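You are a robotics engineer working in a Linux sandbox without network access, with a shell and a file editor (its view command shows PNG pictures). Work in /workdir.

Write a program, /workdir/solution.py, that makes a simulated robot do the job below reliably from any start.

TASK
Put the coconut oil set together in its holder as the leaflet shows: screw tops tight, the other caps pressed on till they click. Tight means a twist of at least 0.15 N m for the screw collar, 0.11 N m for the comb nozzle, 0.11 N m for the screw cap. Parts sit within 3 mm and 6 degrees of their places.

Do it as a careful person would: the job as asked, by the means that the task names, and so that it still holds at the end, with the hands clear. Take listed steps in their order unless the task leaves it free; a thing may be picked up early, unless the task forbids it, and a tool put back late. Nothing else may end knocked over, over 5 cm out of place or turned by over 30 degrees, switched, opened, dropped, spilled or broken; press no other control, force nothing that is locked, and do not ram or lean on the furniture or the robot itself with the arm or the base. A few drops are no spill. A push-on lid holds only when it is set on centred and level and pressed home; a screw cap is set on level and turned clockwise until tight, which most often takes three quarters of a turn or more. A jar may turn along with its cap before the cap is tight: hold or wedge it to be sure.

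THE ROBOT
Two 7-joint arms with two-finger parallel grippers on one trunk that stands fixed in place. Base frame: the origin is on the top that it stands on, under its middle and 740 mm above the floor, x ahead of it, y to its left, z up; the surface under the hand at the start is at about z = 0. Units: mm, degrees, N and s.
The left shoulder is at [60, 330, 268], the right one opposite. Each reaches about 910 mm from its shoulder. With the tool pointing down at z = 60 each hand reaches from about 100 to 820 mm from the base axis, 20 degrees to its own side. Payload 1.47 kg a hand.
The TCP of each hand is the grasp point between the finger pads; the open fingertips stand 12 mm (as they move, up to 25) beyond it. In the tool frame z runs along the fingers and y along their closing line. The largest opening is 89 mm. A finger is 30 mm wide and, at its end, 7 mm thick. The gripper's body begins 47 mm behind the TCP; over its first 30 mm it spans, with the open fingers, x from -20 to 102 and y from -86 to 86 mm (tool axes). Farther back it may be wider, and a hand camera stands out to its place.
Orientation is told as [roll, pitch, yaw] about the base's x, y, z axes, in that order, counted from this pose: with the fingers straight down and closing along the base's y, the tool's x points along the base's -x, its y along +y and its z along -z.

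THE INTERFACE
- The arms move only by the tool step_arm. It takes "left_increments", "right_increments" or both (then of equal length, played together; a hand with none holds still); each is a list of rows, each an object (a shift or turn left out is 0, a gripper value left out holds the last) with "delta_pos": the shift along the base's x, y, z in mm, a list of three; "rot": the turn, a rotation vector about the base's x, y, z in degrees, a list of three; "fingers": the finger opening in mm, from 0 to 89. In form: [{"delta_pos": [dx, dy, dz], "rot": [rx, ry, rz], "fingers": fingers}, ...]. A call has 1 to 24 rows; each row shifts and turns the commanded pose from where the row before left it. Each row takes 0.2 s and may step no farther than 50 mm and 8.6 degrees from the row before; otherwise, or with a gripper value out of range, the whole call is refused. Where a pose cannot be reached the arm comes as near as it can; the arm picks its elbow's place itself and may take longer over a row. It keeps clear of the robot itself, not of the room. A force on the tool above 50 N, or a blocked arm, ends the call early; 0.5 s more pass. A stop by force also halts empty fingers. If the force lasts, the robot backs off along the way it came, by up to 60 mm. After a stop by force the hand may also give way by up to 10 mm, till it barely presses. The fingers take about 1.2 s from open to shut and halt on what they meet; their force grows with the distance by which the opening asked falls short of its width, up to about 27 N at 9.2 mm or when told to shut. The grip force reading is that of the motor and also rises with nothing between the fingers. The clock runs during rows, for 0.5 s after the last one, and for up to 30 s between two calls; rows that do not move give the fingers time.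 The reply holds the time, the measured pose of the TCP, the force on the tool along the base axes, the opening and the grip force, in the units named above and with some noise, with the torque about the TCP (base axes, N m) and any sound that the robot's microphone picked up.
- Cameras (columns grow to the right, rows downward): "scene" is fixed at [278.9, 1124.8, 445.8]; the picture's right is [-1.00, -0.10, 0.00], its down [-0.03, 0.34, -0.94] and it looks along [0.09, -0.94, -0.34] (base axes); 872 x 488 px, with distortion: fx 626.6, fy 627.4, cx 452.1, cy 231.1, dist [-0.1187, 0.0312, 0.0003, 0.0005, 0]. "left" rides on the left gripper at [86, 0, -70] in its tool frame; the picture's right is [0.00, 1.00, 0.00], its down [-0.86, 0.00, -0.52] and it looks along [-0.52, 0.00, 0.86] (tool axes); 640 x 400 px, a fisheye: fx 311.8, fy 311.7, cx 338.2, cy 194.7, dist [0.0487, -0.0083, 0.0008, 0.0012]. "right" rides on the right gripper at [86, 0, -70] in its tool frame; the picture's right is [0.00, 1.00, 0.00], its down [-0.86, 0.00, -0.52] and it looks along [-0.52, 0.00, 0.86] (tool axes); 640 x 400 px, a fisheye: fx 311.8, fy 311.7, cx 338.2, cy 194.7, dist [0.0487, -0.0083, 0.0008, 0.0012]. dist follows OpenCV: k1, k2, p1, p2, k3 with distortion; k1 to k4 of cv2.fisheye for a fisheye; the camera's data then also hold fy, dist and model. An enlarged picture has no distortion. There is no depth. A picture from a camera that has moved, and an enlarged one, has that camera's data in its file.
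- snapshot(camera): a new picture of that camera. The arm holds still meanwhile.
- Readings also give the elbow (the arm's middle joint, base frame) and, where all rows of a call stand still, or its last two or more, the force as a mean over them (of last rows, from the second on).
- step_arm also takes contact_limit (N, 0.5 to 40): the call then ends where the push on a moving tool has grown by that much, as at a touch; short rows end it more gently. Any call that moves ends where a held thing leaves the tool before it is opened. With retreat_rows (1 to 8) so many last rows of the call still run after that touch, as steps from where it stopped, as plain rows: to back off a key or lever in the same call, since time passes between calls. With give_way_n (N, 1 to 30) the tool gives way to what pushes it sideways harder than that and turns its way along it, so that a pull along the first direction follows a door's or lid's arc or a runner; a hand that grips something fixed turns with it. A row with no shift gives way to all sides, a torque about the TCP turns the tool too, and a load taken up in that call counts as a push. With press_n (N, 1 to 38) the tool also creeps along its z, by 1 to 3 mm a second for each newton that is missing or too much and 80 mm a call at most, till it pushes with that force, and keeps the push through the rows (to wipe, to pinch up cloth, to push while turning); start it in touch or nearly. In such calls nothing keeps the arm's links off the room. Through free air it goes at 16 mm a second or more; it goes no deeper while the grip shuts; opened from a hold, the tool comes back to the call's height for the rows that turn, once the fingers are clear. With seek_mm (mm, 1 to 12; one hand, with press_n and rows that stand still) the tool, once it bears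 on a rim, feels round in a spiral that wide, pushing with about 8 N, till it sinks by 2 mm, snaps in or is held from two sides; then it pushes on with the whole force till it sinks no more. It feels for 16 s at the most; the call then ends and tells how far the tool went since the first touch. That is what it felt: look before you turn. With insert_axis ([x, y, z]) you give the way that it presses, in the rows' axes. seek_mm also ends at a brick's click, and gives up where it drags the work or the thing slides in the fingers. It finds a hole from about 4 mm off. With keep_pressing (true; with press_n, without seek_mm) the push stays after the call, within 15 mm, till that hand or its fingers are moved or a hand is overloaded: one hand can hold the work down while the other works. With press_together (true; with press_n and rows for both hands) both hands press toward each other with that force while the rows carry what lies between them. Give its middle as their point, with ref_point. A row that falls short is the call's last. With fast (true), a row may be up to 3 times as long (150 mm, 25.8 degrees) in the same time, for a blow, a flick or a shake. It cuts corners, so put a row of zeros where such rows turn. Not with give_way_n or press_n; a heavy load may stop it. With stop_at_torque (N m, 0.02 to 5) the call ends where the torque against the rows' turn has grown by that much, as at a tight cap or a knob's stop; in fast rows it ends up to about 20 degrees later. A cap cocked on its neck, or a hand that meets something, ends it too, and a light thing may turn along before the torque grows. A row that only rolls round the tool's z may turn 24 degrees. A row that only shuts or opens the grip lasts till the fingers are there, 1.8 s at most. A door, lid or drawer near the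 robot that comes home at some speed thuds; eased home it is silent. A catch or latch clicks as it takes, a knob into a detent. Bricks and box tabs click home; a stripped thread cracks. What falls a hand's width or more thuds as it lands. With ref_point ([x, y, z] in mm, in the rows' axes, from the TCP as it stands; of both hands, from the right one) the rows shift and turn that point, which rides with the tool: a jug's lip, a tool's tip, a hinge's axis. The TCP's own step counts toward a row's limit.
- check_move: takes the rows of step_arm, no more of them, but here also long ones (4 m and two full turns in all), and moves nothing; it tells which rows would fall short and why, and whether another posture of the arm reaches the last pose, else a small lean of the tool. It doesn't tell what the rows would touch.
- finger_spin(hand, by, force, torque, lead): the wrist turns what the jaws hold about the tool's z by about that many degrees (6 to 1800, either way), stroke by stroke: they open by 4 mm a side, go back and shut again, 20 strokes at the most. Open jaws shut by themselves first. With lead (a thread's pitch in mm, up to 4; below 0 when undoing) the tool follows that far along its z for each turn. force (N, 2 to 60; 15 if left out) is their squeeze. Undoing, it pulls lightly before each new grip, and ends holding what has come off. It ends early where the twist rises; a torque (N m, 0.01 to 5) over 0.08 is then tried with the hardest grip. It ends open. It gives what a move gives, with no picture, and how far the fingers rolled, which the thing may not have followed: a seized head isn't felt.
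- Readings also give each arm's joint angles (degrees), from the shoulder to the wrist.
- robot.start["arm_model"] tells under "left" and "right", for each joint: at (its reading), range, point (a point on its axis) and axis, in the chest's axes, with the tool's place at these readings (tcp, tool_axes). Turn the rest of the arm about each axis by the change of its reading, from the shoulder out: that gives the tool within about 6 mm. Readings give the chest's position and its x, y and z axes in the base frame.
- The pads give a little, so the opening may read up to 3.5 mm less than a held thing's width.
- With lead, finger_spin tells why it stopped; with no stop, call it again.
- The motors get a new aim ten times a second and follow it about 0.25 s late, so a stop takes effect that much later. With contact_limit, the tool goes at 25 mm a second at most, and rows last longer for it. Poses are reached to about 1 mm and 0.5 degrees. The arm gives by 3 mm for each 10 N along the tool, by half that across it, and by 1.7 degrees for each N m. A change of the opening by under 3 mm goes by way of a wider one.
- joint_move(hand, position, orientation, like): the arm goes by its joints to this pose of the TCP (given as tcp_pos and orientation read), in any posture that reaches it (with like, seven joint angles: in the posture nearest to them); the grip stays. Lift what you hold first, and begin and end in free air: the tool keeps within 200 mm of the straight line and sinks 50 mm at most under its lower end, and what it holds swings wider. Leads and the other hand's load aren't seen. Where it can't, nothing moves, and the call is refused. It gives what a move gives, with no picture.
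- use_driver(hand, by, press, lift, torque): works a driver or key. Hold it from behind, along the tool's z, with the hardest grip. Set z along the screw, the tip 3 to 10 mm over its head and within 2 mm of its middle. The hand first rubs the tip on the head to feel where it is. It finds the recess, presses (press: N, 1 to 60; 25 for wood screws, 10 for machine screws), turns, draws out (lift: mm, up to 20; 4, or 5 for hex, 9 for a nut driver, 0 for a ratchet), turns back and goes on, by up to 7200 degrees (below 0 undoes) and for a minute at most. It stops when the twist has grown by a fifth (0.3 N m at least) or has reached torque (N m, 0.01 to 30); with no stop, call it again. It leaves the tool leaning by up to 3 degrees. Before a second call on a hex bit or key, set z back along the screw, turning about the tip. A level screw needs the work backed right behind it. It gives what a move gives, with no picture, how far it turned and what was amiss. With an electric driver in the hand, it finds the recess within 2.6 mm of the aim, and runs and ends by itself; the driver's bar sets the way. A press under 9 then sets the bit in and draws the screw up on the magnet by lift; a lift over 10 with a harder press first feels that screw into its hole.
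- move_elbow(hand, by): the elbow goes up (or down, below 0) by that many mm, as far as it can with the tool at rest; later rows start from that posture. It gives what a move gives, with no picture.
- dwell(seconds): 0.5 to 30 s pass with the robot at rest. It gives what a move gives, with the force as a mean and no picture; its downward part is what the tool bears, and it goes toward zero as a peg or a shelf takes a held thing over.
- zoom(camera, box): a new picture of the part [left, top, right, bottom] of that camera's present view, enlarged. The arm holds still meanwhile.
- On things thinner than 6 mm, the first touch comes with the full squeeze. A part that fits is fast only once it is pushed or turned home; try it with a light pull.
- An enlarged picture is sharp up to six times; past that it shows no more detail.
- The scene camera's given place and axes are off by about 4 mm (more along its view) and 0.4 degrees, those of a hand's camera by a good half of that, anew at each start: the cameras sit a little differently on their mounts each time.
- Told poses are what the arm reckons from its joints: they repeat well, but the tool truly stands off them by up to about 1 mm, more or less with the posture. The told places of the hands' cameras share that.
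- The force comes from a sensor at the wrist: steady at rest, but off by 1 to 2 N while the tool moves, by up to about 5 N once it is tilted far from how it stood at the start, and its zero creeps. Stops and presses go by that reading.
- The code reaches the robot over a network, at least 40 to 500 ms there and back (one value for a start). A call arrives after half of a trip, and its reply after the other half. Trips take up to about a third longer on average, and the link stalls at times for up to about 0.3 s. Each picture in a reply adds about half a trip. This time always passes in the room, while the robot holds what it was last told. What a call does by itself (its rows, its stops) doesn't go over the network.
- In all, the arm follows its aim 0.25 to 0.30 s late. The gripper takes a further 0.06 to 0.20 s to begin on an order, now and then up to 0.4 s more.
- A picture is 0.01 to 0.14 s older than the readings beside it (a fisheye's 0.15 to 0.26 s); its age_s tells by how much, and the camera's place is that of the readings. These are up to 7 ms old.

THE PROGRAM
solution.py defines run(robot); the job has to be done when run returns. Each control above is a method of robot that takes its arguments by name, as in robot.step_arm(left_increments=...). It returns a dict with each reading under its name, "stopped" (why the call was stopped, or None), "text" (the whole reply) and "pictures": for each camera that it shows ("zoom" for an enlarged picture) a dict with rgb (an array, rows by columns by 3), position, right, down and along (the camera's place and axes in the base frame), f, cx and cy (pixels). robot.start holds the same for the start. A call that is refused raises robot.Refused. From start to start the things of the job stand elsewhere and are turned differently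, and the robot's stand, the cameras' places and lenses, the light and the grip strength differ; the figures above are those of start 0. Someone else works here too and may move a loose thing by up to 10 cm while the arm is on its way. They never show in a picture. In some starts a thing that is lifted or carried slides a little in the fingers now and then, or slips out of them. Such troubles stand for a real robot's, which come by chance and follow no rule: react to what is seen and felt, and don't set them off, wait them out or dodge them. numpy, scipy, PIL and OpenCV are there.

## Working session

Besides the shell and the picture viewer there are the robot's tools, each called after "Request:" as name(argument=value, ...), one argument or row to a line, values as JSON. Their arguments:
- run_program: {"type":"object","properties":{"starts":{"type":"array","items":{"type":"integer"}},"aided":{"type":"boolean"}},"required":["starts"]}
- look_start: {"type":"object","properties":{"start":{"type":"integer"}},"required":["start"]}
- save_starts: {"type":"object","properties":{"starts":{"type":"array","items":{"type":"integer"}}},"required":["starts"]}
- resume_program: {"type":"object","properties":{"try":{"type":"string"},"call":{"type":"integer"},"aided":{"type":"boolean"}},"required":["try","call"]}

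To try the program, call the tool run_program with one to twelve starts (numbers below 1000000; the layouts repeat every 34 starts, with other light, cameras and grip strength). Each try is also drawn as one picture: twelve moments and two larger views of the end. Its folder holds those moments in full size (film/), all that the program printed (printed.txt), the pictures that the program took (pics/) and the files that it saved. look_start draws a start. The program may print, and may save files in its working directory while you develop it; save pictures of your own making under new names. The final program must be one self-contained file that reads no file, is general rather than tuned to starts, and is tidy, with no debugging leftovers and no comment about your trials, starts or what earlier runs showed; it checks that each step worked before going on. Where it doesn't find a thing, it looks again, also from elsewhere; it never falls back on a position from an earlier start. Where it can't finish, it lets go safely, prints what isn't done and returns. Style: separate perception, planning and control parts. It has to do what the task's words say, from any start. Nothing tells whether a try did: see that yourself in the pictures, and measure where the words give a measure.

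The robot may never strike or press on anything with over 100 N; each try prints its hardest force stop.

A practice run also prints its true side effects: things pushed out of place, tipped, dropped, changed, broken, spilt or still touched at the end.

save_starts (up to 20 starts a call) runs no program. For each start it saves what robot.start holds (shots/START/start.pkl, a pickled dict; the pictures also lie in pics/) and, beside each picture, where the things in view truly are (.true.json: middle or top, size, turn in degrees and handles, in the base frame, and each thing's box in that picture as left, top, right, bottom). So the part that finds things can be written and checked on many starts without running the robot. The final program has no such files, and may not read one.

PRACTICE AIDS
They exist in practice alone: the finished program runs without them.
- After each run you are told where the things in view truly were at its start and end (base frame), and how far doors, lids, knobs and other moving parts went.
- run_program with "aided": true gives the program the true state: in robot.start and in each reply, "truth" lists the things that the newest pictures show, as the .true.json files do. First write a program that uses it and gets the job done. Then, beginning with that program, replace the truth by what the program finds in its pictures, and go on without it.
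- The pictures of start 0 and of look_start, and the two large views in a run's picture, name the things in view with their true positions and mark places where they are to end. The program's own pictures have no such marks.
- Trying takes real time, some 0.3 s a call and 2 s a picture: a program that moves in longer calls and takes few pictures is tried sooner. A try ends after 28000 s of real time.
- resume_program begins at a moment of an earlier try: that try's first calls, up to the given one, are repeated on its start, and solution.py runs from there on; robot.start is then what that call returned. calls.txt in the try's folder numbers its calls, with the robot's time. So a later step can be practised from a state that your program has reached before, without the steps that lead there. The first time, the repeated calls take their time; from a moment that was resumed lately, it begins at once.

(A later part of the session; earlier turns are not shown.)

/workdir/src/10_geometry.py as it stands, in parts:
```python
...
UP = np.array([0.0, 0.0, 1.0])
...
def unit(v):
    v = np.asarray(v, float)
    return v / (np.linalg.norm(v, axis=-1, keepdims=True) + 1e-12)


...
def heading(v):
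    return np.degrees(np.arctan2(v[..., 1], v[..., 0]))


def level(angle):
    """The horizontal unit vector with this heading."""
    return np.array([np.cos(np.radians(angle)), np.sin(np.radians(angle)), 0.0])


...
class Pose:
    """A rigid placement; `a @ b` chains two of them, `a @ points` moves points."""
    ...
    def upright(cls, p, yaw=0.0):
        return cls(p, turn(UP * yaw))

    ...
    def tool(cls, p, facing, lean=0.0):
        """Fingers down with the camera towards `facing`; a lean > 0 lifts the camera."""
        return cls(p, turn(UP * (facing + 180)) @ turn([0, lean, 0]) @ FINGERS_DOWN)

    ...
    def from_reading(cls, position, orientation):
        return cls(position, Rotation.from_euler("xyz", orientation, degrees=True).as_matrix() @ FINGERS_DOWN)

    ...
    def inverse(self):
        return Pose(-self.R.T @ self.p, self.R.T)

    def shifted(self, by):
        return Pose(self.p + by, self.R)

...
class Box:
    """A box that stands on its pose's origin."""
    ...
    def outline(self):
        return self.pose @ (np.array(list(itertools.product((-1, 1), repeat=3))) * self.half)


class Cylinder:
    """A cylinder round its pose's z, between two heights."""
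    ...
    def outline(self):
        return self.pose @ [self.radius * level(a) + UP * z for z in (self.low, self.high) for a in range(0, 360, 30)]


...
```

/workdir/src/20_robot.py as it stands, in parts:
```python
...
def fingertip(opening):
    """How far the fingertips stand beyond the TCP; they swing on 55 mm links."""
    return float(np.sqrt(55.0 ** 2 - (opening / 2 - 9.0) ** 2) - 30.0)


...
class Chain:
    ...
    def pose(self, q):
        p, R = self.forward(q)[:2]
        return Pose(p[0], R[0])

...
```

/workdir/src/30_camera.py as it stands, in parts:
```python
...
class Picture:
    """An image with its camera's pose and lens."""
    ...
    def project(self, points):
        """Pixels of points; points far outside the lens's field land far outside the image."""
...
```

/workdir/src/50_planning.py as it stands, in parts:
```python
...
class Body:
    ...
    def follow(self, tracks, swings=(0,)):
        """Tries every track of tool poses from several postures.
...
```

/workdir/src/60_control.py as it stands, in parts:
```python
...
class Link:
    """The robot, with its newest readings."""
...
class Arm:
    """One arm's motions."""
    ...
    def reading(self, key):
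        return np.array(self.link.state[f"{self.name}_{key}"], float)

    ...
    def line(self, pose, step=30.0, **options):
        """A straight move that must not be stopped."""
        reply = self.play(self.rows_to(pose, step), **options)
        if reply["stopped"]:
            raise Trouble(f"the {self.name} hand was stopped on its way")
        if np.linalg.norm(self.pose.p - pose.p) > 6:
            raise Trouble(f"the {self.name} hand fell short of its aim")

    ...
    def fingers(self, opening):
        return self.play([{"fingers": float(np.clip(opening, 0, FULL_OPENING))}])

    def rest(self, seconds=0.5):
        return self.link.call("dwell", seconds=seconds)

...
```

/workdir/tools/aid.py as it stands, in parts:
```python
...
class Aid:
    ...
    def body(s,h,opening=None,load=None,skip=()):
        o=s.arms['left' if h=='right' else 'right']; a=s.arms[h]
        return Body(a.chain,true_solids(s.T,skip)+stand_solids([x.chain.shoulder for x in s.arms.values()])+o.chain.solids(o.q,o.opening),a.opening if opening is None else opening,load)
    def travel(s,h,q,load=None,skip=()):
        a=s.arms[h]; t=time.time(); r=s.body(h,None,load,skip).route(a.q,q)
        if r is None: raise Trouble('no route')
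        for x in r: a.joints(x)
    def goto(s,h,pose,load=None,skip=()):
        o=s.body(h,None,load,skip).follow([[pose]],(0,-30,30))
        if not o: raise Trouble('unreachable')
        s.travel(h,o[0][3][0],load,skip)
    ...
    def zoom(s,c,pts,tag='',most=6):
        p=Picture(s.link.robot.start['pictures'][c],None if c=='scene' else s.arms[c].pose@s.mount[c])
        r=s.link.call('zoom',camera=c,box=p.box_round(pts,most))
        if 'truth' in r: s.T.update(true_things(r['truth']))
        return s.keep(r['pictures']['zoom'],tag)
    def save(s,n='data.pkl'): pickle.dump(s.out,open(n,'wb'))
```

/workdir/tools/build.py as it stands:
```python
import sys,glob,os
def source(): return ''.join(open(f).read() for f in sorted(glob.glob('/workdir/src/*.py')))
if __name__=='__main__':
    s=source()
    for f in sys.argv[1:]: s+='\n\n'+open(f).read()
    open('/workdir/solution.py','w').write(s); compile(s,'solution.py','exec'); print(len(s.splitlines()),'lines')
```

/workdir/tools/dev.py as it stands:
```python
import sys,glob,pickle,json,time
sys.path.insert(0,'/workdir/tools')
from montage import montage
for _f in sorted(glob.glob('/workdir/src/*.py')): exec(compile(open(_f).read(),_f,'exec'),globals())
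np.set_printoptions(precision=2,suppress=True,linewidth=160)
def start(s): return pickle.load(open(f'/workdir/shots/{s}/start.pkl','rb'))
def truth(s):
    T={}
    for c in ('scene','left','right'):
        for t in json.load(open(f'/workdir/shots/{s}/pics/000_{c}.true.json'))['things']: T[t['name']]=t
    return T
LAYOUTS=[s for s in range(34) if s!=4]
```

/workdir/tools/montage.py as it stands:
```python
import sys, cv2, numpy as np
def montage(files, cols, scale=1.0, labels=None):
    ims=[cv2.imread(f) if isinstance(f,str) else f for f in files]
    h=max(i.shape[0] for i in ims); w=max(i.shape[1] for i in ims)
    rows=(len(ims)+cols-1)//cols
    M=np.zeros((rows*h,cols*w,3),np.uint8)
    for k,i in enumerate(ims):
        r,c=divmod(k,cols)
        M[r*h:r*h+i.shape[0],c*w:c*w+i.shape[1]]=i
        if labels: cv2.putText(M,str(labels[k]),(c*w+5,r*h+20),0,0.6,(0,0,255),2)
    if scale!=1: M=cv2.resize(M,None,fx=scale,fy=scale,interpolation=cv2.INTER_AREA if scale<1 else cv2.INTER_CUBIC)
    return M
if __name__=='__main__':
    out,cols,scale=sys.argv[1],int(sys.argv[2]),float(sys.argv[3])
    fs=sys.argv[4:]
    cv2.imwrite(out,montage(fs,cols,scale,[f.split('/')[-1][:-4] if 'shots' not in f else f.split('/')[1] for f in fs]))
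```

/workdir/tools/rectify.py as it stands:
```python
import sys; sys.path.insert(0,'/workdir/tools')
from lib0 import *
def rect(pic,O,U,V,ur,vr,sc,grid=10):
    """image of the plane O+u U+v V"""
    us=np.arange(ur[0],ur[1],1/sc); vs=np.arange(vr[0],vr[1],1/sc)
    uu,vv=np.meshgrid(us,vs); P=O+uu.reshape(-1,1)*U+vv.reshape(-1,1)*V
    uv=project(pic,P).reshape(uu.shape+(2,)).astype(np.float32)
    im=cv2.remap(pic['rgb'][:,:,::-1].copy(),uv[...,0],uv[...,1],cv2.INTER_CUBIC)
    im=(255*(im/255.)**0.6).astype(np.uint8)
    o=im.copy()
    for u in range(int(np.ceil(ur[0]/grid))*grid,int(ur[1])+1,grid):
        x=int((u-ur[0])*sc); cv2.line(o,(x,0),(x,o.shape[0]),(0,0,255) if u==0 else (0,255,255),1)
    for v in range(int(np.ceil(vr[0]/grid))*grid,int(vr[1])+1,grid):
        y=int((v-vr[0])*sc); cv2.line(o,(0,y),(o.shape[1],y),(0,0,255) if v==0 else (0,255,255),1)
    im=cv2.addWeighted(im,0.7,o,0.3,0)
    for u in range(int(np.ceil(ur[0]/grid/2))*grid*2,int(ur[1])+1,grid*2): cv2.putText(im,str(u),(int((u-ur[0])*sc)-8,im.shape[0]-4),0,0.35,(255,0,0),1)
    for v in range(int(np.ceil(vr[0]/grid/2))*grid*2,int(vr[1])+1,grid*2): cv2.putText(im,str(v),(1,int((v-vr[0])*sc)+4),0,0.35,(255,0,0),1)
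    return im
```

View /workdir/view/m1.png

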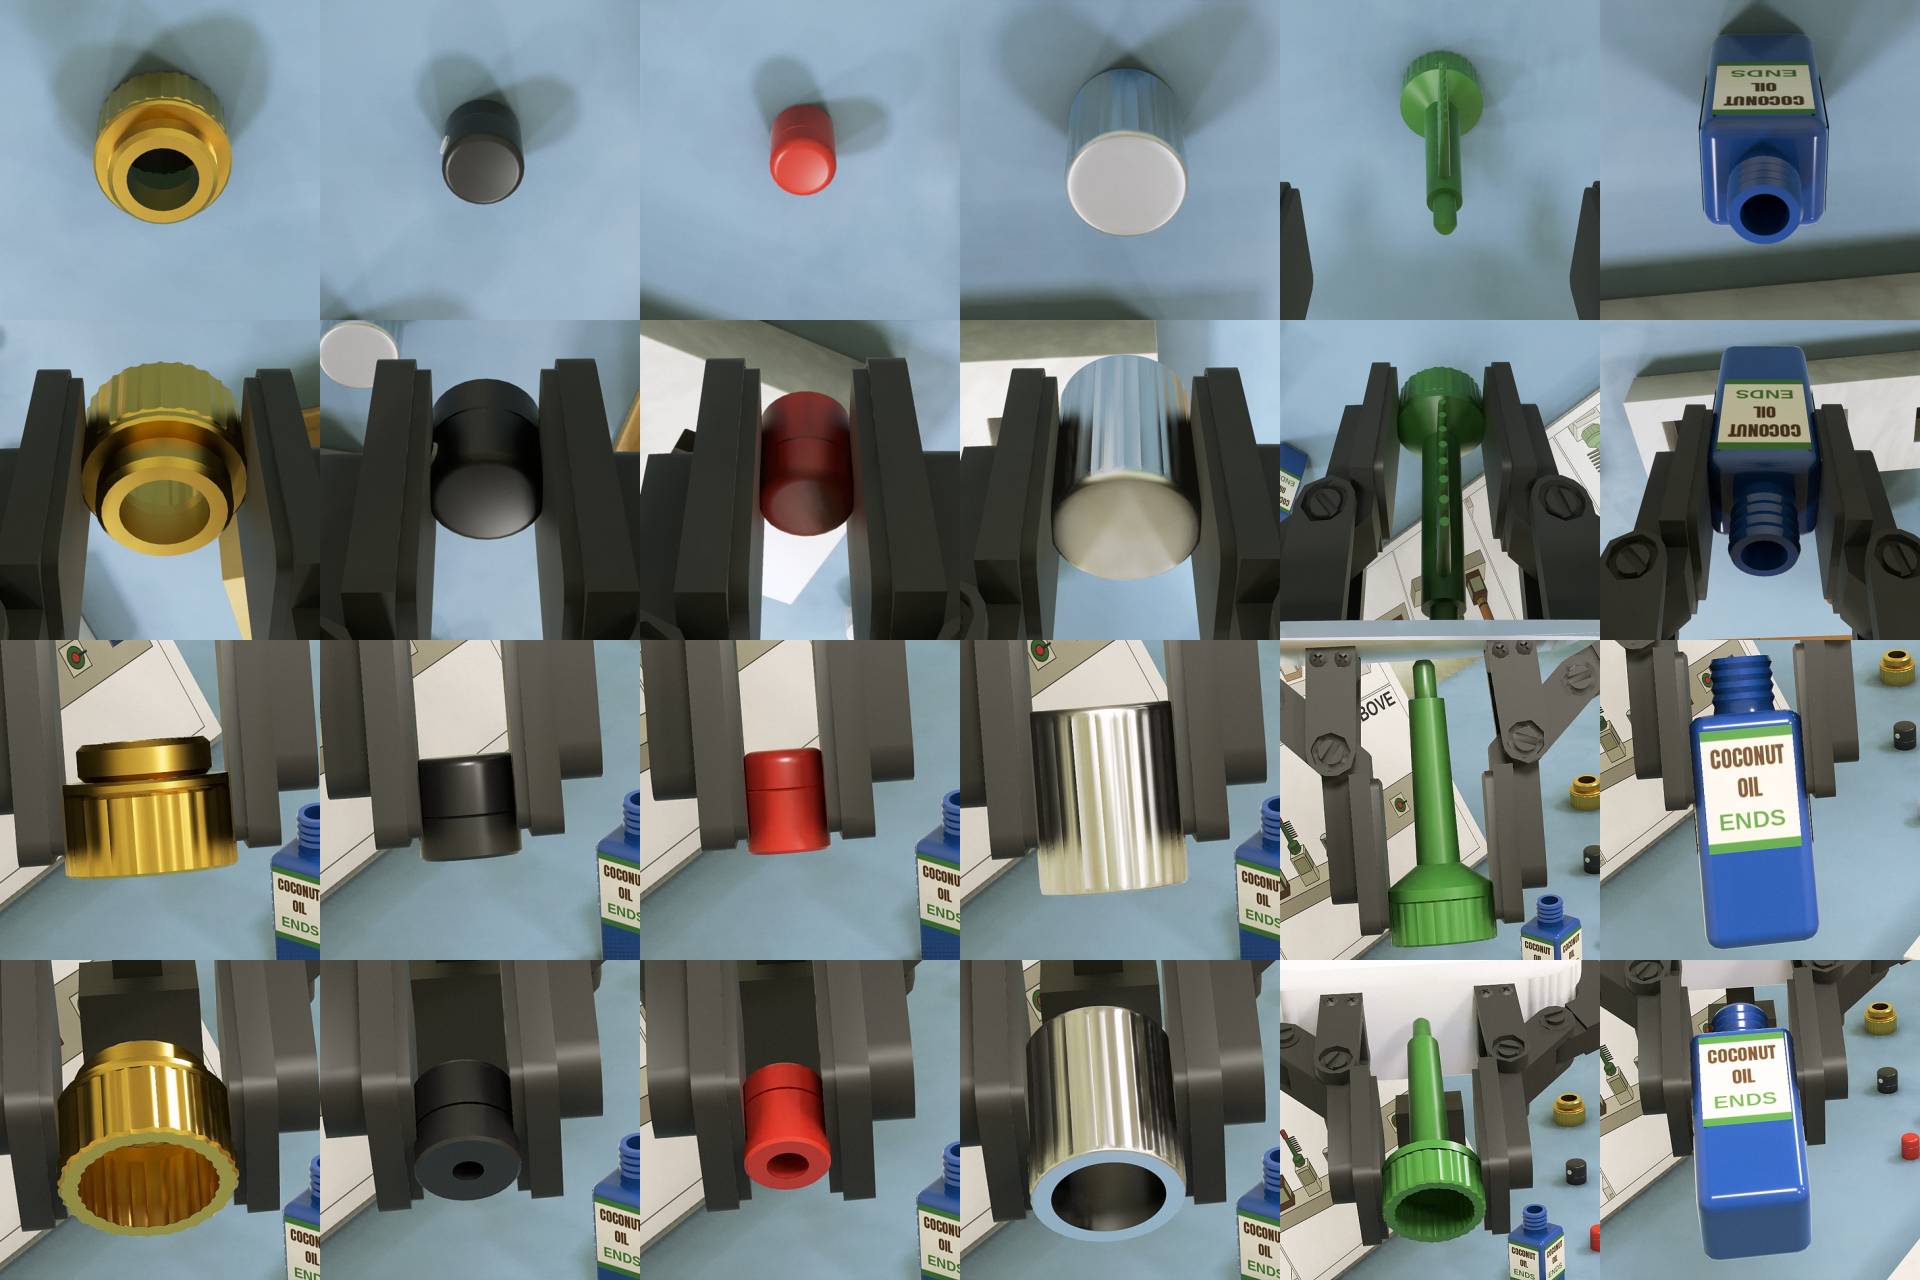

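```bash
cd /workdir; cat > tools/exp.py <<'E'
def run(robot):
    link=Link(robot); a=Arm(link,'left') if 'arm_model' in robot.start else None
    print(list(robot.start.keys()))
    st=lambda r:(r['time'],r['left_tcp_pos'],r['left_orientation'],r['left_opening'],r['left_grip_force'],r['left_ft_force'],r['stopped'])
    r=robot.step_arm(left_increments=[{'delta_pos':[0,0,26]}]*5); print(r['text'])
    r=robot.snapshot(camera='left')
    r=robot.step_arm(left_increments=[{'delta_pos':[0,0,26]}]*2); print(st(r))
    for ax in range(3):
        p0=np.array(r['left_tcp_pos']); out=[]; c=0
        for d in [.3]*6+[-.3]*10+[1,1,-1,-1,3,-3,0,0,0]:
            v=[0,0,0]; v[ax]=d; c+=d
            r=robot.step_arm(left_increments=[{'delta_pos':v}]); out.append((round(c,1),*(np.array(r['left_tcp_pos'])-p0).round(1).tolist()))
        print(ax,out)
    for k in range(4):
        r=robot.dwell(seconds=0.5); print(st(r))
E
python3 tools/build.py tools/aid.py tools/exp.py
```

```text
671 lines
```

Request:
resume_program(
  try="runs/010_start1",
  call=219,
)

```text
start 1: the program ran to its end; ended at 345 s after 82 calls; force stops 0; side effects: none; picture: runs/011_start1/film.png
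truly, at the start (base frame, mm): marble bottle holder middle [332.0, 265.0, 16.0], turned -132.0 degrees; brown square bottle middle [239.0, 327.0, 44.0], turned -131.0 degrees; white square bottle middle [438.0, 474.0, 49.0], turned -132.0 degrees; blue square bottle middle [435.0, 210.0, 36.0], turned 42.0 degrees; pump middle [231.0, 40.0, 50.0], turned -135.0 degrees; screw collar middle [339.0, -52.0, 10.0], turned -80.0 degrees; pump button middle [363.0, 52.0, 8.0], turned 126.0 degrees; pump hood middle [53.0, 138.0, 17.0], turned -73.0 degrees; comb nozzle middle [572.0, 382.0, 36.0], turned 86.0 degrees; tip cap middle [375.0, 153.0, 8.0], turned 160.0 degrees; roller ball insert middle [175.0, 181.0, 10.0], turned 73.0 degrees; screw cap middle [328.0, 112.0, 15.0], turned -77.0 degrees; leaflet middle [645.0, 92.0, 133.0], turned -135.0 degrees
truly, at the end (base frame, mm): marble bottle holder middle [332.0, 265.0, 16.0], turned -132.0 degrees; brown square bottle middle [239.0, 327.0, 44.0], turned -131.0 degrees; white square bottle middle [444.0, 395.0, 30.0], turned 147.0 degrees; blue square bottle middle [434.0, 211.0, 36.0], turned 42.0 degrees; pump middle [231.0, 40.0, 50.0], turned -135.0 degrees; screw collar middle [339.0, -52.0, 10.0], turned -78.0 degrees; pump button middle [363.0, 52.0, 8.0], turned 126.0 degrees; pump hood middle [53.0, 138.0, 17.0], turned -73.0 degrees; comb nozzle middle [572.0, 382.0, 36.0], turned 86.0 degrees; tip cap middle [376.0, 153.0, 8.0], turned 156.0 degrees; roller ball insert middle [175.0, 181.0, 10.0], turned 73.0 degrees; screw cap middle [328.0, 111.0, 15.0], turned -79.0 degrees
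84.0, 506.1]
left joints allow a turn about the tool's z of: [210.0, -150.0]
chest position: [0.0, 0.2, 268.1]
chest axes: [[1.0, 0.0, 0.0], [0.0, 1.0, 0.0], [0.0, 0.0, 1.0]]
stopped in row 5 (left hand): the held thing left the tool; the commanded pose is now the measured one
(277.0, [437.7, 473.7, 262.2], [0.1, 0.2, -131.9], 0.0, 20.6, [-1.0, 0.8, 0.4], None)
0 [(0.3, 0.3, 0.2, 0.0), (0.6, 0.2, 0.2, 0.0), (0.9, 1.1, 0.0, -0.1), (1.2, 1.1, 0.0, -0.1), (1.5, 1.1, 0.0, -0.1), (1.8, 1.7, -0.4, -0.2), (1.5, 1.7, -0.4, -0.2), (1.2, 0.8, 0.1, -0.2), (0.9, 0.9, 0.0, -0.2), (0.6, 0.9, 0.0, -0.2), (0.3, 0.1, 0.3, -0.4), (-0.0, 0.1, 0.2, -0.4), (-0.3, 0.1, 0.2, -0.4), (-0.6, 0.1, 0.2, -0.4), (-0.9, -1.2, 0.8, -0.4), (-1.2, -1.1, 0.7, -0.3), (-0.2, 0.0, -0.1, -0.5), (0.8, 0.9, -0.1, -0.5), (-0.2, 0.0, 0.2, -0.4), (-1.2, -1.0, 0.7, -0.5), (1.8, 1.3, -0.4, -0.5), (-1.2, -1.5, 0.6, 0.4), (-1.2, -1.6, 0.6, 0.3), (-1.2, -1.6, 0.6, 0.3), (-1.2, -1.6, 0.6, 0.3)]
1 [(0.3, 0.0, 0.0, 0.0), (0.6, 0.0, 0.0, 0.0), (0.9, 0.6, 0.9, -0.1), (1.2, 0.7, 0.8, -0.1), (1.5, 0.7, 0.8, -0.1), (1.8, 0.7, 0.8, -0.1), (1.5, 0.7, 0.8, -0.1), (1.2, 0.7, 0.8, -0.1), (0.9, 0.7, 0.8, -0.1), (0.6, 0.0, -0.1, 0.0), (0.3, 0.0, -0.2, 0.0), (-0.0, 0.0, -0.2, 0.0), (-0.3, 0.0, -0.2, 0.0), (-0.6, -0.1, -1.2, -0.1), (-0.9, -0.1, -1.2, -0.2), (-1.2, 0.8, -1.4, -0.5), (-0.2, 0.1, -0.2, -0.2), (0.8, 0.5, 0.6, -0.3), (-0.2, 0.1, -0.4, -0.3), (-1.2, 0.6, -1.8, -0.4), (1.8, 0.6, 1.7, -0.5), (-1.2, 0.7, -1.6, -0.5), (-1.2, 0.7, -1.5, -0.5), (-1.2, 0.7, -1.5, -0.5), (-1.2, 0.7, -1.5, -0.5)]
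2 [(0.3, 0.0, 0.0, 0.0), (0.6, 0.1, -0.1, 1.0), (0.9, 0.1, -0.1, 1.0), (1.2, 0.1, -0.1, 1.0), (1.5, 0.0, -0.1, 1.9), (1.8, 0.0, -0.1, 1.9), (1.5, 0.0, -0.1, 1.9), (1.2, 0.0, -0.1, 1.9), (0.9, 0.1, 0.1, 0.6), (0.6, 0.1, 0.1, 0.7), (0.3, 0.1, 0.1, 0.7), (-0.0, -0.1, 0.0, -0.1), (-0.3, -0.1, 0.0, -0.1), (-0.6, -0.1, 0.0, -0.1), (-0.9, 0.1, -0.1, -1.1), (-1.2, 0.1, -0.1, -1.1), (-0.2, 0.0, -0.1, -0.2), (0.8, 0.0, 0.0, 0.9), (-0.2, 0.0, 0.0, -0.3), (-1.2, 0.1, 0.1, -1.3), (1.8, -0.2, -0.1, 1.7), (-1.2, 0.1, -0.1, -0.7), (-1.2, 0.0, -0.2, -0.8), (-1.2, 0.1, -0.2, -0.8), (-1.2, 0.1, -0.2, -0.8)]
(341.2, [436.9, 472.6, 261.2], [0.1, 0.1, -131.8], 0.0, 20.5, [-1.2, 0.1, 0.2], None)
(342.4, [436.9, 472.6, 261.2], [0.1, 0.1, -131.9], 0.0, 20.5, [-1.2, 0.1, 0.4], None)
(343.5, [436.9, 472.6, 261.2], [0.1, 0.1, -131.9], 0.0, 20.6, [-1.1, 0.2, 0.5], None)
(344.6, [436.9, 472.6, 261.2], [0.1, 0.1, -131.8], 0.0, 20.9, [-1.2, 0.0, 0.1], None)
```

```bash
cd /workdir
cat > tools/exp.py <<'E'
def run(robot):
    A=Aid(robot); h='left'; a=A.arms[h]
    cam=Picture(robot.start['pictures']['scene']).pose
    A.goto('right',Pose.tool([170,-140,400],150))
    G={'pump':(12,72),'hood':(26,12),'roller':(15,8),'white':(36,55),'brown':(42,48),'nozzle':(27,4)}
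    try:
      t=A.T['holder']; H=Pose.upright(np.array(t['centre'])*[1,1,0],t['yaw'])
      for f in (90,-90):
        for x in (-80,0,80):
          try: A.goto(h,Pose.tool(H@[x,0,130],t['yaw']+f))
          except Trouble as e: print(e,f,x); continue
          A.zoom(h,Box(H@Pose([x,0,0]),(90,90,32)).outline(),f'holder {x} {f}')
      for n,(w,tz) in G.items():
        t=A.T[n]; c=np.array(t['centre'],float); z=tz+fingertip(w)
        yaws=[t['yaw']+k*90 for k in range(4)] if n in('blue','white','brown') else [t['yaw'],t['yaw']+180] if n=='nozzle' else range(0,360,15)
        tr=[[Pose.tool([c[0],c[1],z+dz],y) for dz in (130,70,30,0)] for y in yaws]
        o=A.body(h,w+14,skip=[n]).follow(tr,(0,-30,30,-60,60))
        print(n,len(o))
        if not o: continue
        T=tr[o[0][2]]; a.fingers(60); A.travel(h,o[0][3][0])
        if n=='pump': A.zoom(h,Box(Pose([c[0],c[1],0]),(150,150,90)).outline(),'block')
        a.line(T[1])
        A.zoom(h,Cylinder(Pose([c[0],c[1],0]),t['size'][0]*.7+4,max(0,t['foot_top_z'][1]-70 if n!='pump' else 60),t['foot_top_z'][1]+3).outline(),n+' hover')
        if n=='nozzle':
            a.line(T[0]); A.zoom('scene',Cylinder(Pose([c[0],c[1],0]),20,0,75).outline(),'nozzle rest'); 
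            A.goto(h,Pose.tool(np.array([c[0],c[1],60])+110*level(t['yaw']+90),t['yaw']+90,20)); A.zoom(h,Cylinder(Pose([c[0],c[1],0]),20,0,75).outline(),'nozzle teeth'); continue
        a.fingers(w+14); a.line(T[3],15,contact_limit=8); r=a.fingers(0); print(' grip',a.opening,a.reading('grip_force'),a.reading('ft_force'))
        a.line(T[0]); print(' lifted',a.opening,a.rest()[h+'_ft_force'])
        inhand=T[3].inverse()@Pose([c[0],c[1],t['foot_top_z'][0]])
        S=lambda: Cylinder(a.pose@inhand,t['size'][0]*.7+2,-3,t['size'][2]+3).outline()
        A.zoom(h,S(),n+' inhand')
        load=np.array([[0,0,zz,22] for zz in (30,50,70,90)]) if n in('pump','white','brown') else None
        P=np.array([540,600,290.]); v=unit(P-cam.p); el=np.degrees(np.arcsin(-v[2]))
        A.goto(h,Pose.tool(P,heading(v),el*-1),load,[n])
        A.zoom('scene',S(),n+' side')
        if n in('hood','roller','pump'):
            a.line(Pose.tool(P,heading(v),-el-40))
            A.zoom('scene',S(),n+' below')
        A.travel(h,o[0][3][0],load,[n]); a.line(T[1]); a.line(T[3].shifted(UP*.5),10,contact_limit=10); a.fingers(w+14); a.line(T[0])
    finally: A.save()
E
python3 tools/build.py tools/aid.py tools/exp.py
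```

```text
696 lines
```

Request:
run_program(
  starts=[9],
  aided=true,
)

```text
start 9: the program ran to its end; ended at 143 s after 89 calls; force stops 0; side effects: none; picture: runs/012_start9/film.png
truly, at the start (base frame, mm): marble bottle holder middle [336.0, 317.0, 16.0], turned 131.0 degrees; brown square bottle middle [593.0, 534.0, 44.0], turned -171.0 degrees; white square bottle middle [638.0, 351.0, 49.0], turned -66.0 degrees; blue square bottle middle [295.0, 201.0, 36.0], turned 112.0 degrees; pump middle [231.0, 40.0, 50.0], turned -135.0 degrees; screw collar middle [111.0, 48.0, 10.0], turned -100.0 degrees; pump button middle [280.0, 130.0, 8.0], turned 58.0 degrees; pump hood middle [95.0, -95.0, 17.0], turned 164.0 degrees; comb nozzle middle [249.0, 286.0, 36.0], turned -53.0 degrees; tip cap middle [439.0, 163.0, 8.0], turned -165.0 degrees; roller ball insert middle [354.0, 16.0, 10.0], turned -114.0 degrees; screw cap middle [294.0, -40.0, 15.0], turned 2.0 degrees; leaflet middle [642.0, 61.0, 133.0], turned -133.0 degrees
truly, at the end (base frame, mm): marble bottle holder middle [336.0, 317.0, 16.0], turned 131.0 degrees; brown square bottle middle [595.0, 534.0, 44.0], turned -171.0 degrees; white square bottle middle [639.0, 351.0, 49.0], turned -66.0 degrees; blue square bottle middle [295.0, 201.0, 36.0], turned 112.0 degrees; pump middle [230.0, 41.0, 50.0], turned -137.0 degrees; screw collar middle [111.0, 48.0, 10.0], turned -100.0 degrees; pump button middle [280.0, 130.0, 8.0], turned 58.0 degrees; pump hood middle [95.0, -95.0, 17.0], turned 164.0 degrees; comb nozzle middle [249.0, 286.0, 36.0], turned -53.0 degrees; tip cap middle [439.0, 163.0, 8.0], turned -165.0 degrees; roller ball insert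 middle [353.0, 16.0, 10.0], turned -115.0 degrees; screw cap middle [294.0, -40.0, 15.0], turned 2.0 degrees
pump 113
 grip 12.4 22.1 [0.1 0.1 0.1]
 lifted 12.4 [0.0, 0.1, 0.2]
hood 0
roller 109
 grip 14.9 21.6 [0.  0.2 0.4]
 lifted 14.9 [0.1, 0.0, 0.2]
white 19
 grip 36.0 22.1 [ 0.  -0.1  0.5]
 lifted 36.0 [-0.1, -0.1, -1.0]
brown 12
 grip 41.9 21.7 [0.1 0.1 0.4]
 lifted 41.9 [0.1, 0.2, -1.4]
nozzle 0
```

```bash
cd /workdir; sed -i "s/G={'pump.*/G={'hood':(26,12),'nozzle':(27,4)}/" tools/exp.py; python3 tools/build.py tools/aid.py tools/exp.py
cat > tools/side.py <<'E'
import sys; sys.path.insert(0,'/workdir/tools')
from dev import *
def rect(pic,O,U,V,ur,vr,sc,grid=5,gamma=.7):
    us=np.arange(ur[0],ur[1],1/sc); vs=np.arange(vr[1],vr[0],-1/sc)
    uu,vv=np.meshgrid(us,vs); uv=pic.project(O+uu[...,None]*U+vv[...,None]*V).astype(np.float32)
    im=cv2.remap(pic.rgb[:,:,::-1].copy(),uv[...,0],uv[...,1],cv2.INTER_CUBIC); im=(255*(im/255.)**gamma).astype(np.uint8); o=im.copy()
    for u in range(int(np.ceil(ur[0]/grid))*grid,int(ur[1])+1,grid):
        x=int(round((u-ur[0])*sc)); cv2.line(o,(x,0),(x,o.shape[0]),(0,0,255) if u==0 else (255,0,255),1); cv2.putText(im,str(u),(x-6,im.shape[0]-3),0,.33,(0,0,0),1)
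    for v in range(int(np.ceil(vr[0]/grid))*grid,int(vr[1])+1,grid):
        y=int(round((vr[1]-v)*sc)); cv2.line(o,(0,y),(o.shape[1],y),(0,0,255) if v==0 else (255,0,255),1); cv2.putText(im,str(v),(1,y+4),0,.33,(0,0,0),1)
    return cv2.addWeighted(im,.72,o,.28,0)
def tool(d,h='left'): return Pose.from_reading(d['state'][h+'_tcp_pos'],d['state'][h+'_orientation'])
def load(*runs):
    D={}
    for r in runs:
        for d in pickle.load(open(f'/workdir/runs/{r}/data.pkl','rb')): D[d['tag']]=d
    return D
E
python3 - <<'E'
import sys; sys.path.insert(0,'/workdir/tools')
from side import *
D=load('010_start1','012_start9')
ims=[]
for n,w,tz,z0 in (('collar',27,3,0),('button',16,3,0),('tip',13,3,0),('cap',23,8,0),('roller',15,8,0),('pump',12,72,60),('nozzle',27,4,0),('nozzle',27,4,40),('blue',28,36,40),('white',36,55,66),('brown',42,48,56)):
    d=D[n+' side']; T=tool(d); O=T@[0,0,fingertip(w)+tz]
    ims.append(rect(Picture(d),O,T.R[:,1],-T.R[:,2],(-20,20),(z0-7,z0+37),11.5))
cv2.imwrite('view/m1.png',montage(ims,4))
E
```

```text
696 lines
```

Request:
run_program(
  starts=[3],
  aided=true,
)

```text
start 3: the program ran to its end; ended at 56 s after 40 calls; force stops 0; side effects: none; picture: runs/013_start3/film.png
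truly, at the start (base frame, mm): marble bottle holder middle [396.0, 195.0, 16.0], turned 44.0 degrees; brown square bottle middle [521.0, 395.0, 44.0], turned 59.0 degrees; white square bottle middle [760.0, 304.0, 49.0], turned 124.0 degrees; blue square bottle middle [617.0, 332.0, 36.0], turned -79.0 degrees; pump middle [231.0, 40.0, 50.0], turned -135.0 degrees; screw collar middle [134.0, 90.0, 10.0], turned 107.0 degrees; pump button middle [92.0, -34.0, 8.0], turned -6.0 degrees; pump hood middle [252.0, 219.0, 17.0], turned 84.0 degrees; comb nozzle middle [328.0, 442.0, 36.0], turned -58.0 degrees; tip cap middle [524.0, 183.0, 8.0], turned 56.0 degrees; roller ball insert middle [380.0, 58.0, 10.0], turned -105.0 degrees; screw cap middle [109.0, 24.0, 15.0], turned 73.0 degrees; leaflet middle [556.0, -8.0, 133.0], turned -137.0 degrees
truly, at the end (base frame, mm): marble bottle holder middle [396.0, 195.0, 16.0], turned 44.0 degrees; brown square bottle middle [521.0, 395.0, 44.0], turned 59.0 degrees; white square bottle middle [760.0, 304.0, 49.0], turned 124.0 degrees; blue square bottle middle [617.0, 332.0, 36.0], turned -79.0 degrees; pump middle [231.0, 40.0, 50.0], turned -135.0 degrees; screw collar middle [134.0, 90.0, 10.0], turned 107.0 degrees; pump button middle [92.0, -34.0, 8.0], turned -6.0 degrees; pump hood middle [251.0, 220.0, 17.0], turned 84.0 degrees; comb nozzle middle [328.0, 442.0, 36.0], turned -58.0 degrees; tip cap middle [524.0, 183.0, 8.0], turned 56.0 degrees; roller ball insert middle [380.0, 58.0, 10.0], turned -105.0 degrees; screw cap middle [109.0, 24.0, 15.0], turned 73.0 degrees
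hood 43
 grip 26.0 27.6 [-0.2  0.1 -0.2]
 lifted 26.0 [0.0, -0.1, -0.4]
nozzle 10
```

View /workdir/view/m1.png

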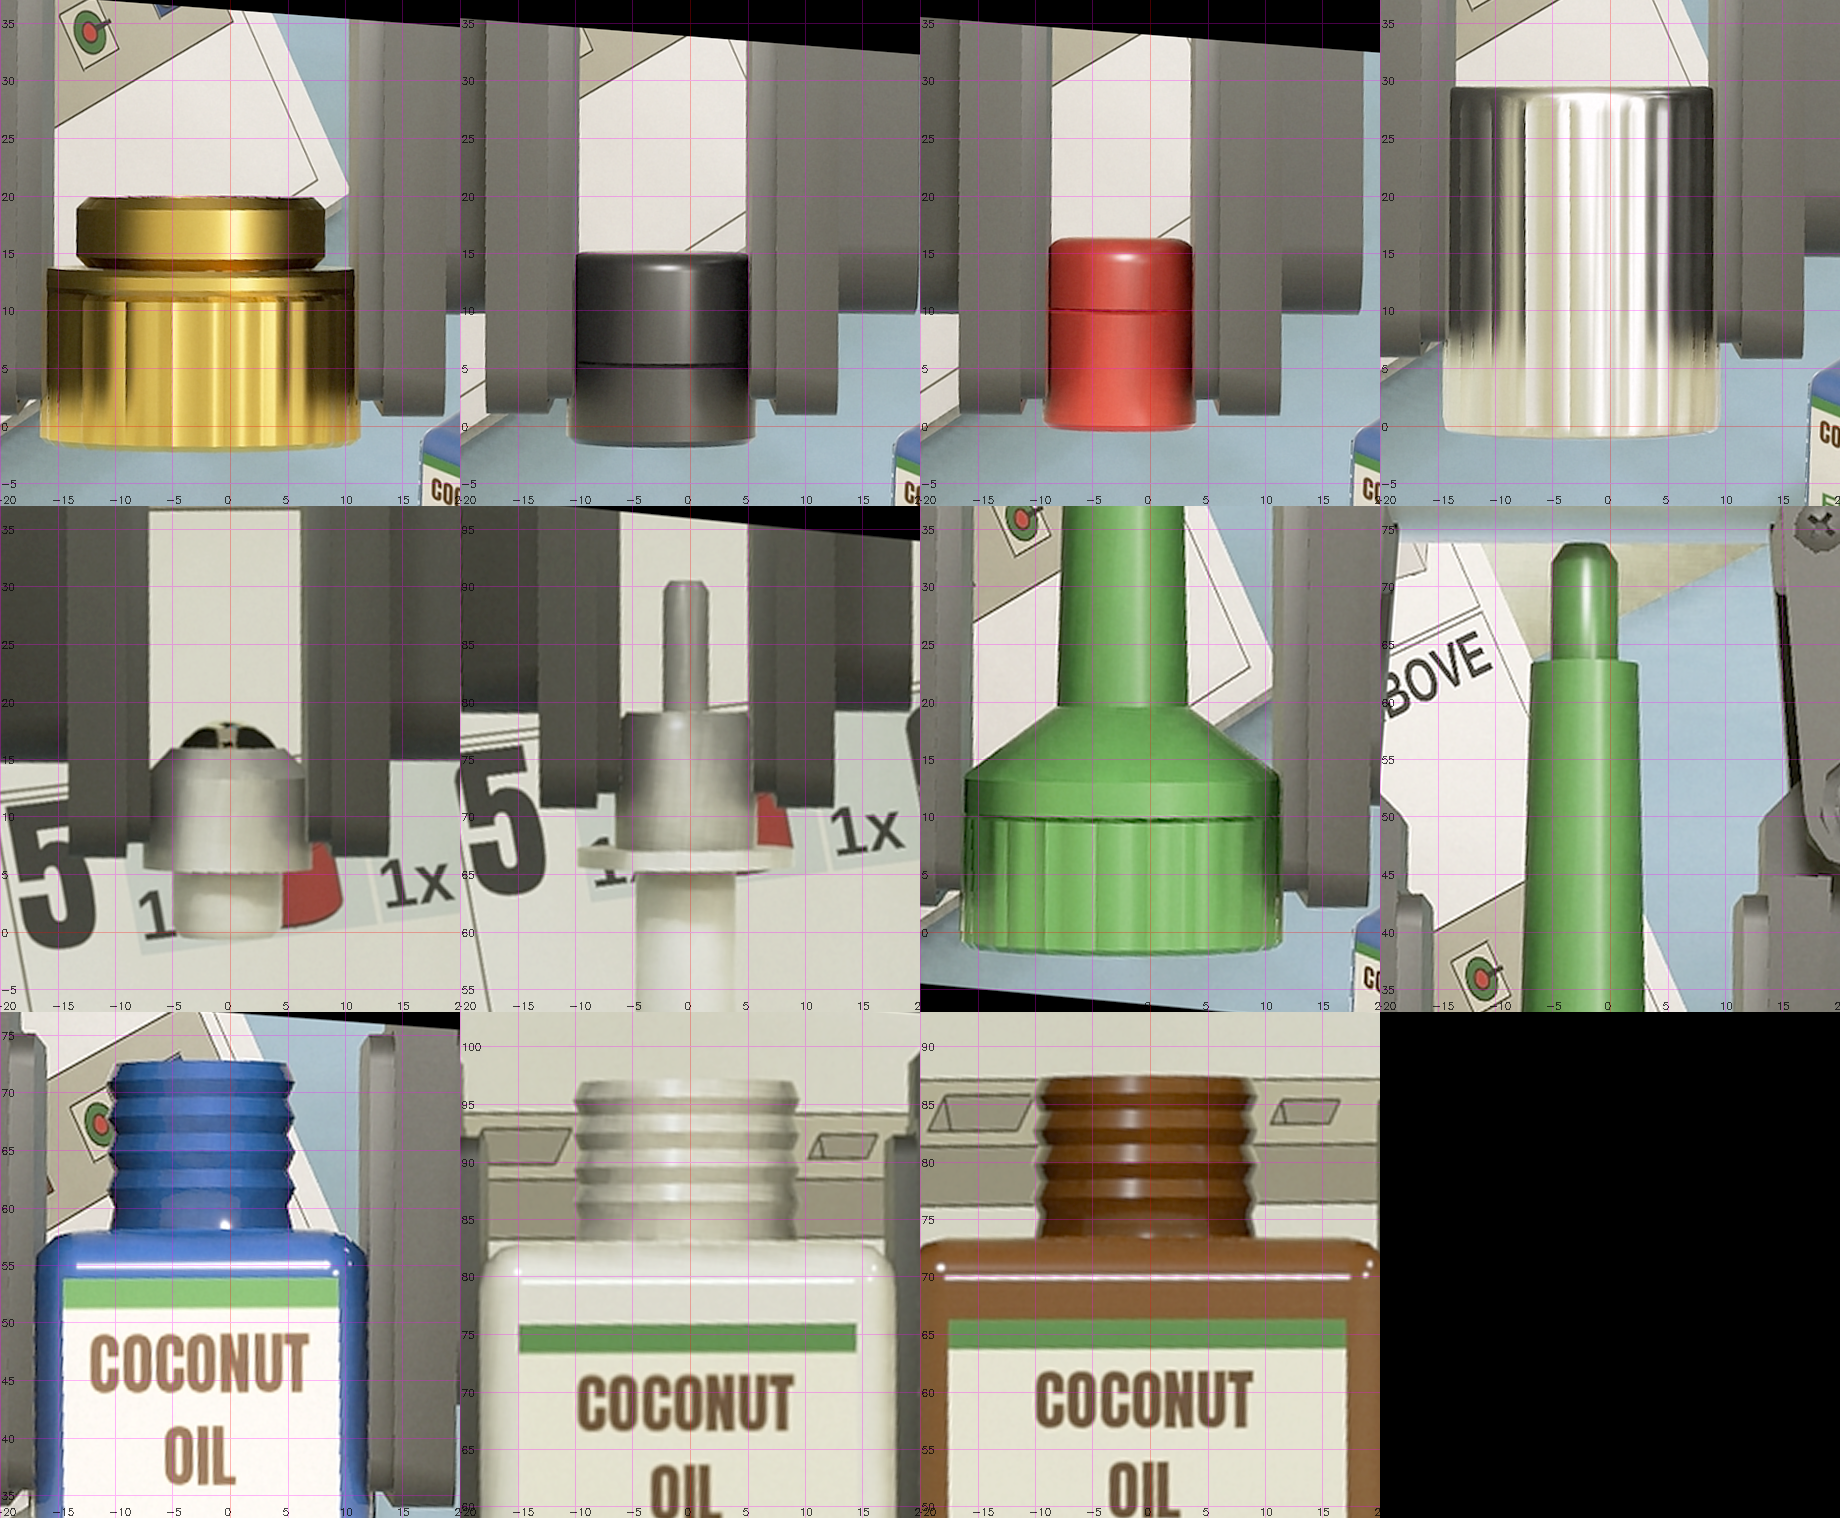

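```bash
cd /workdir; python3 - <<'E'
import sys; sys.path.insert(0,'/workdir/tools')
from side import *
D=load('010_start1','012_start9','013_start3')
print([k for k in D if k.startswith('holder')])
ims=[]
d=D['pump side']; T=tool(d); ims.append(rect(Picture(d),T@[0,0,fingertip(12)+72],T.R[:,1],-T.R[:,2],(-45,45),(3,93),4.2,10))
d=D['hood side']; T=tool(d); ims.append(rect(Picture(d),T@[0,0,fingertip(26)+12],T.R[:,1],-T.R[:,2],(-22,22),(-5,39),8.6))
d=D['nozzle teeth']; ims.append(rect(Picture(d),np.array([328,442,0.]),level(-58),UP,(-40,40),(-5,75),4.7))
for k in ('hood below','hood hover','hood inhand','roller hover','roller inhand','pump hover','pump inhand','block','white hover','white inhand','brown hover','brown inhand'):
    im=D[k]['rgb'][:,:,::-1]; h,w=im.shape[:2]; ims.append(cv2.resize(im[:,max(0,(w-h)//2):(w+h)//2],(380,380),interpolation=cv2.INTER_AREA))
cv2.imwrite('view/m1.png',montage(ims,5))
H=Pose.upright([336,317,32],131); ims=[]
for k in D:
    if k.startswith('holder') and tool(D[k]).p[0]<430 and ' 90' in k or k in('holder 0 -90',): 
        pass
o=pickle.load(open('runs/012_start9/data.pkl','rb'))
for d in o:
    if d['tag'].startswith('holder'):
        x=int(d['tag'].split()[1]); ims.append(rect(Picture(d),H.p,H.R[:,0],H.R[:,1],(x-50,x+50),(-48,48),4.7,10,1))
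cv2.imwrite('view/m2.png',montage(ims,3))
E
```

```text
['holder -80 90', 'holder 0 90', 'holder 80 90', 'holder -80 -90', 'holder 0 -90', 'holder 80 -90']
```

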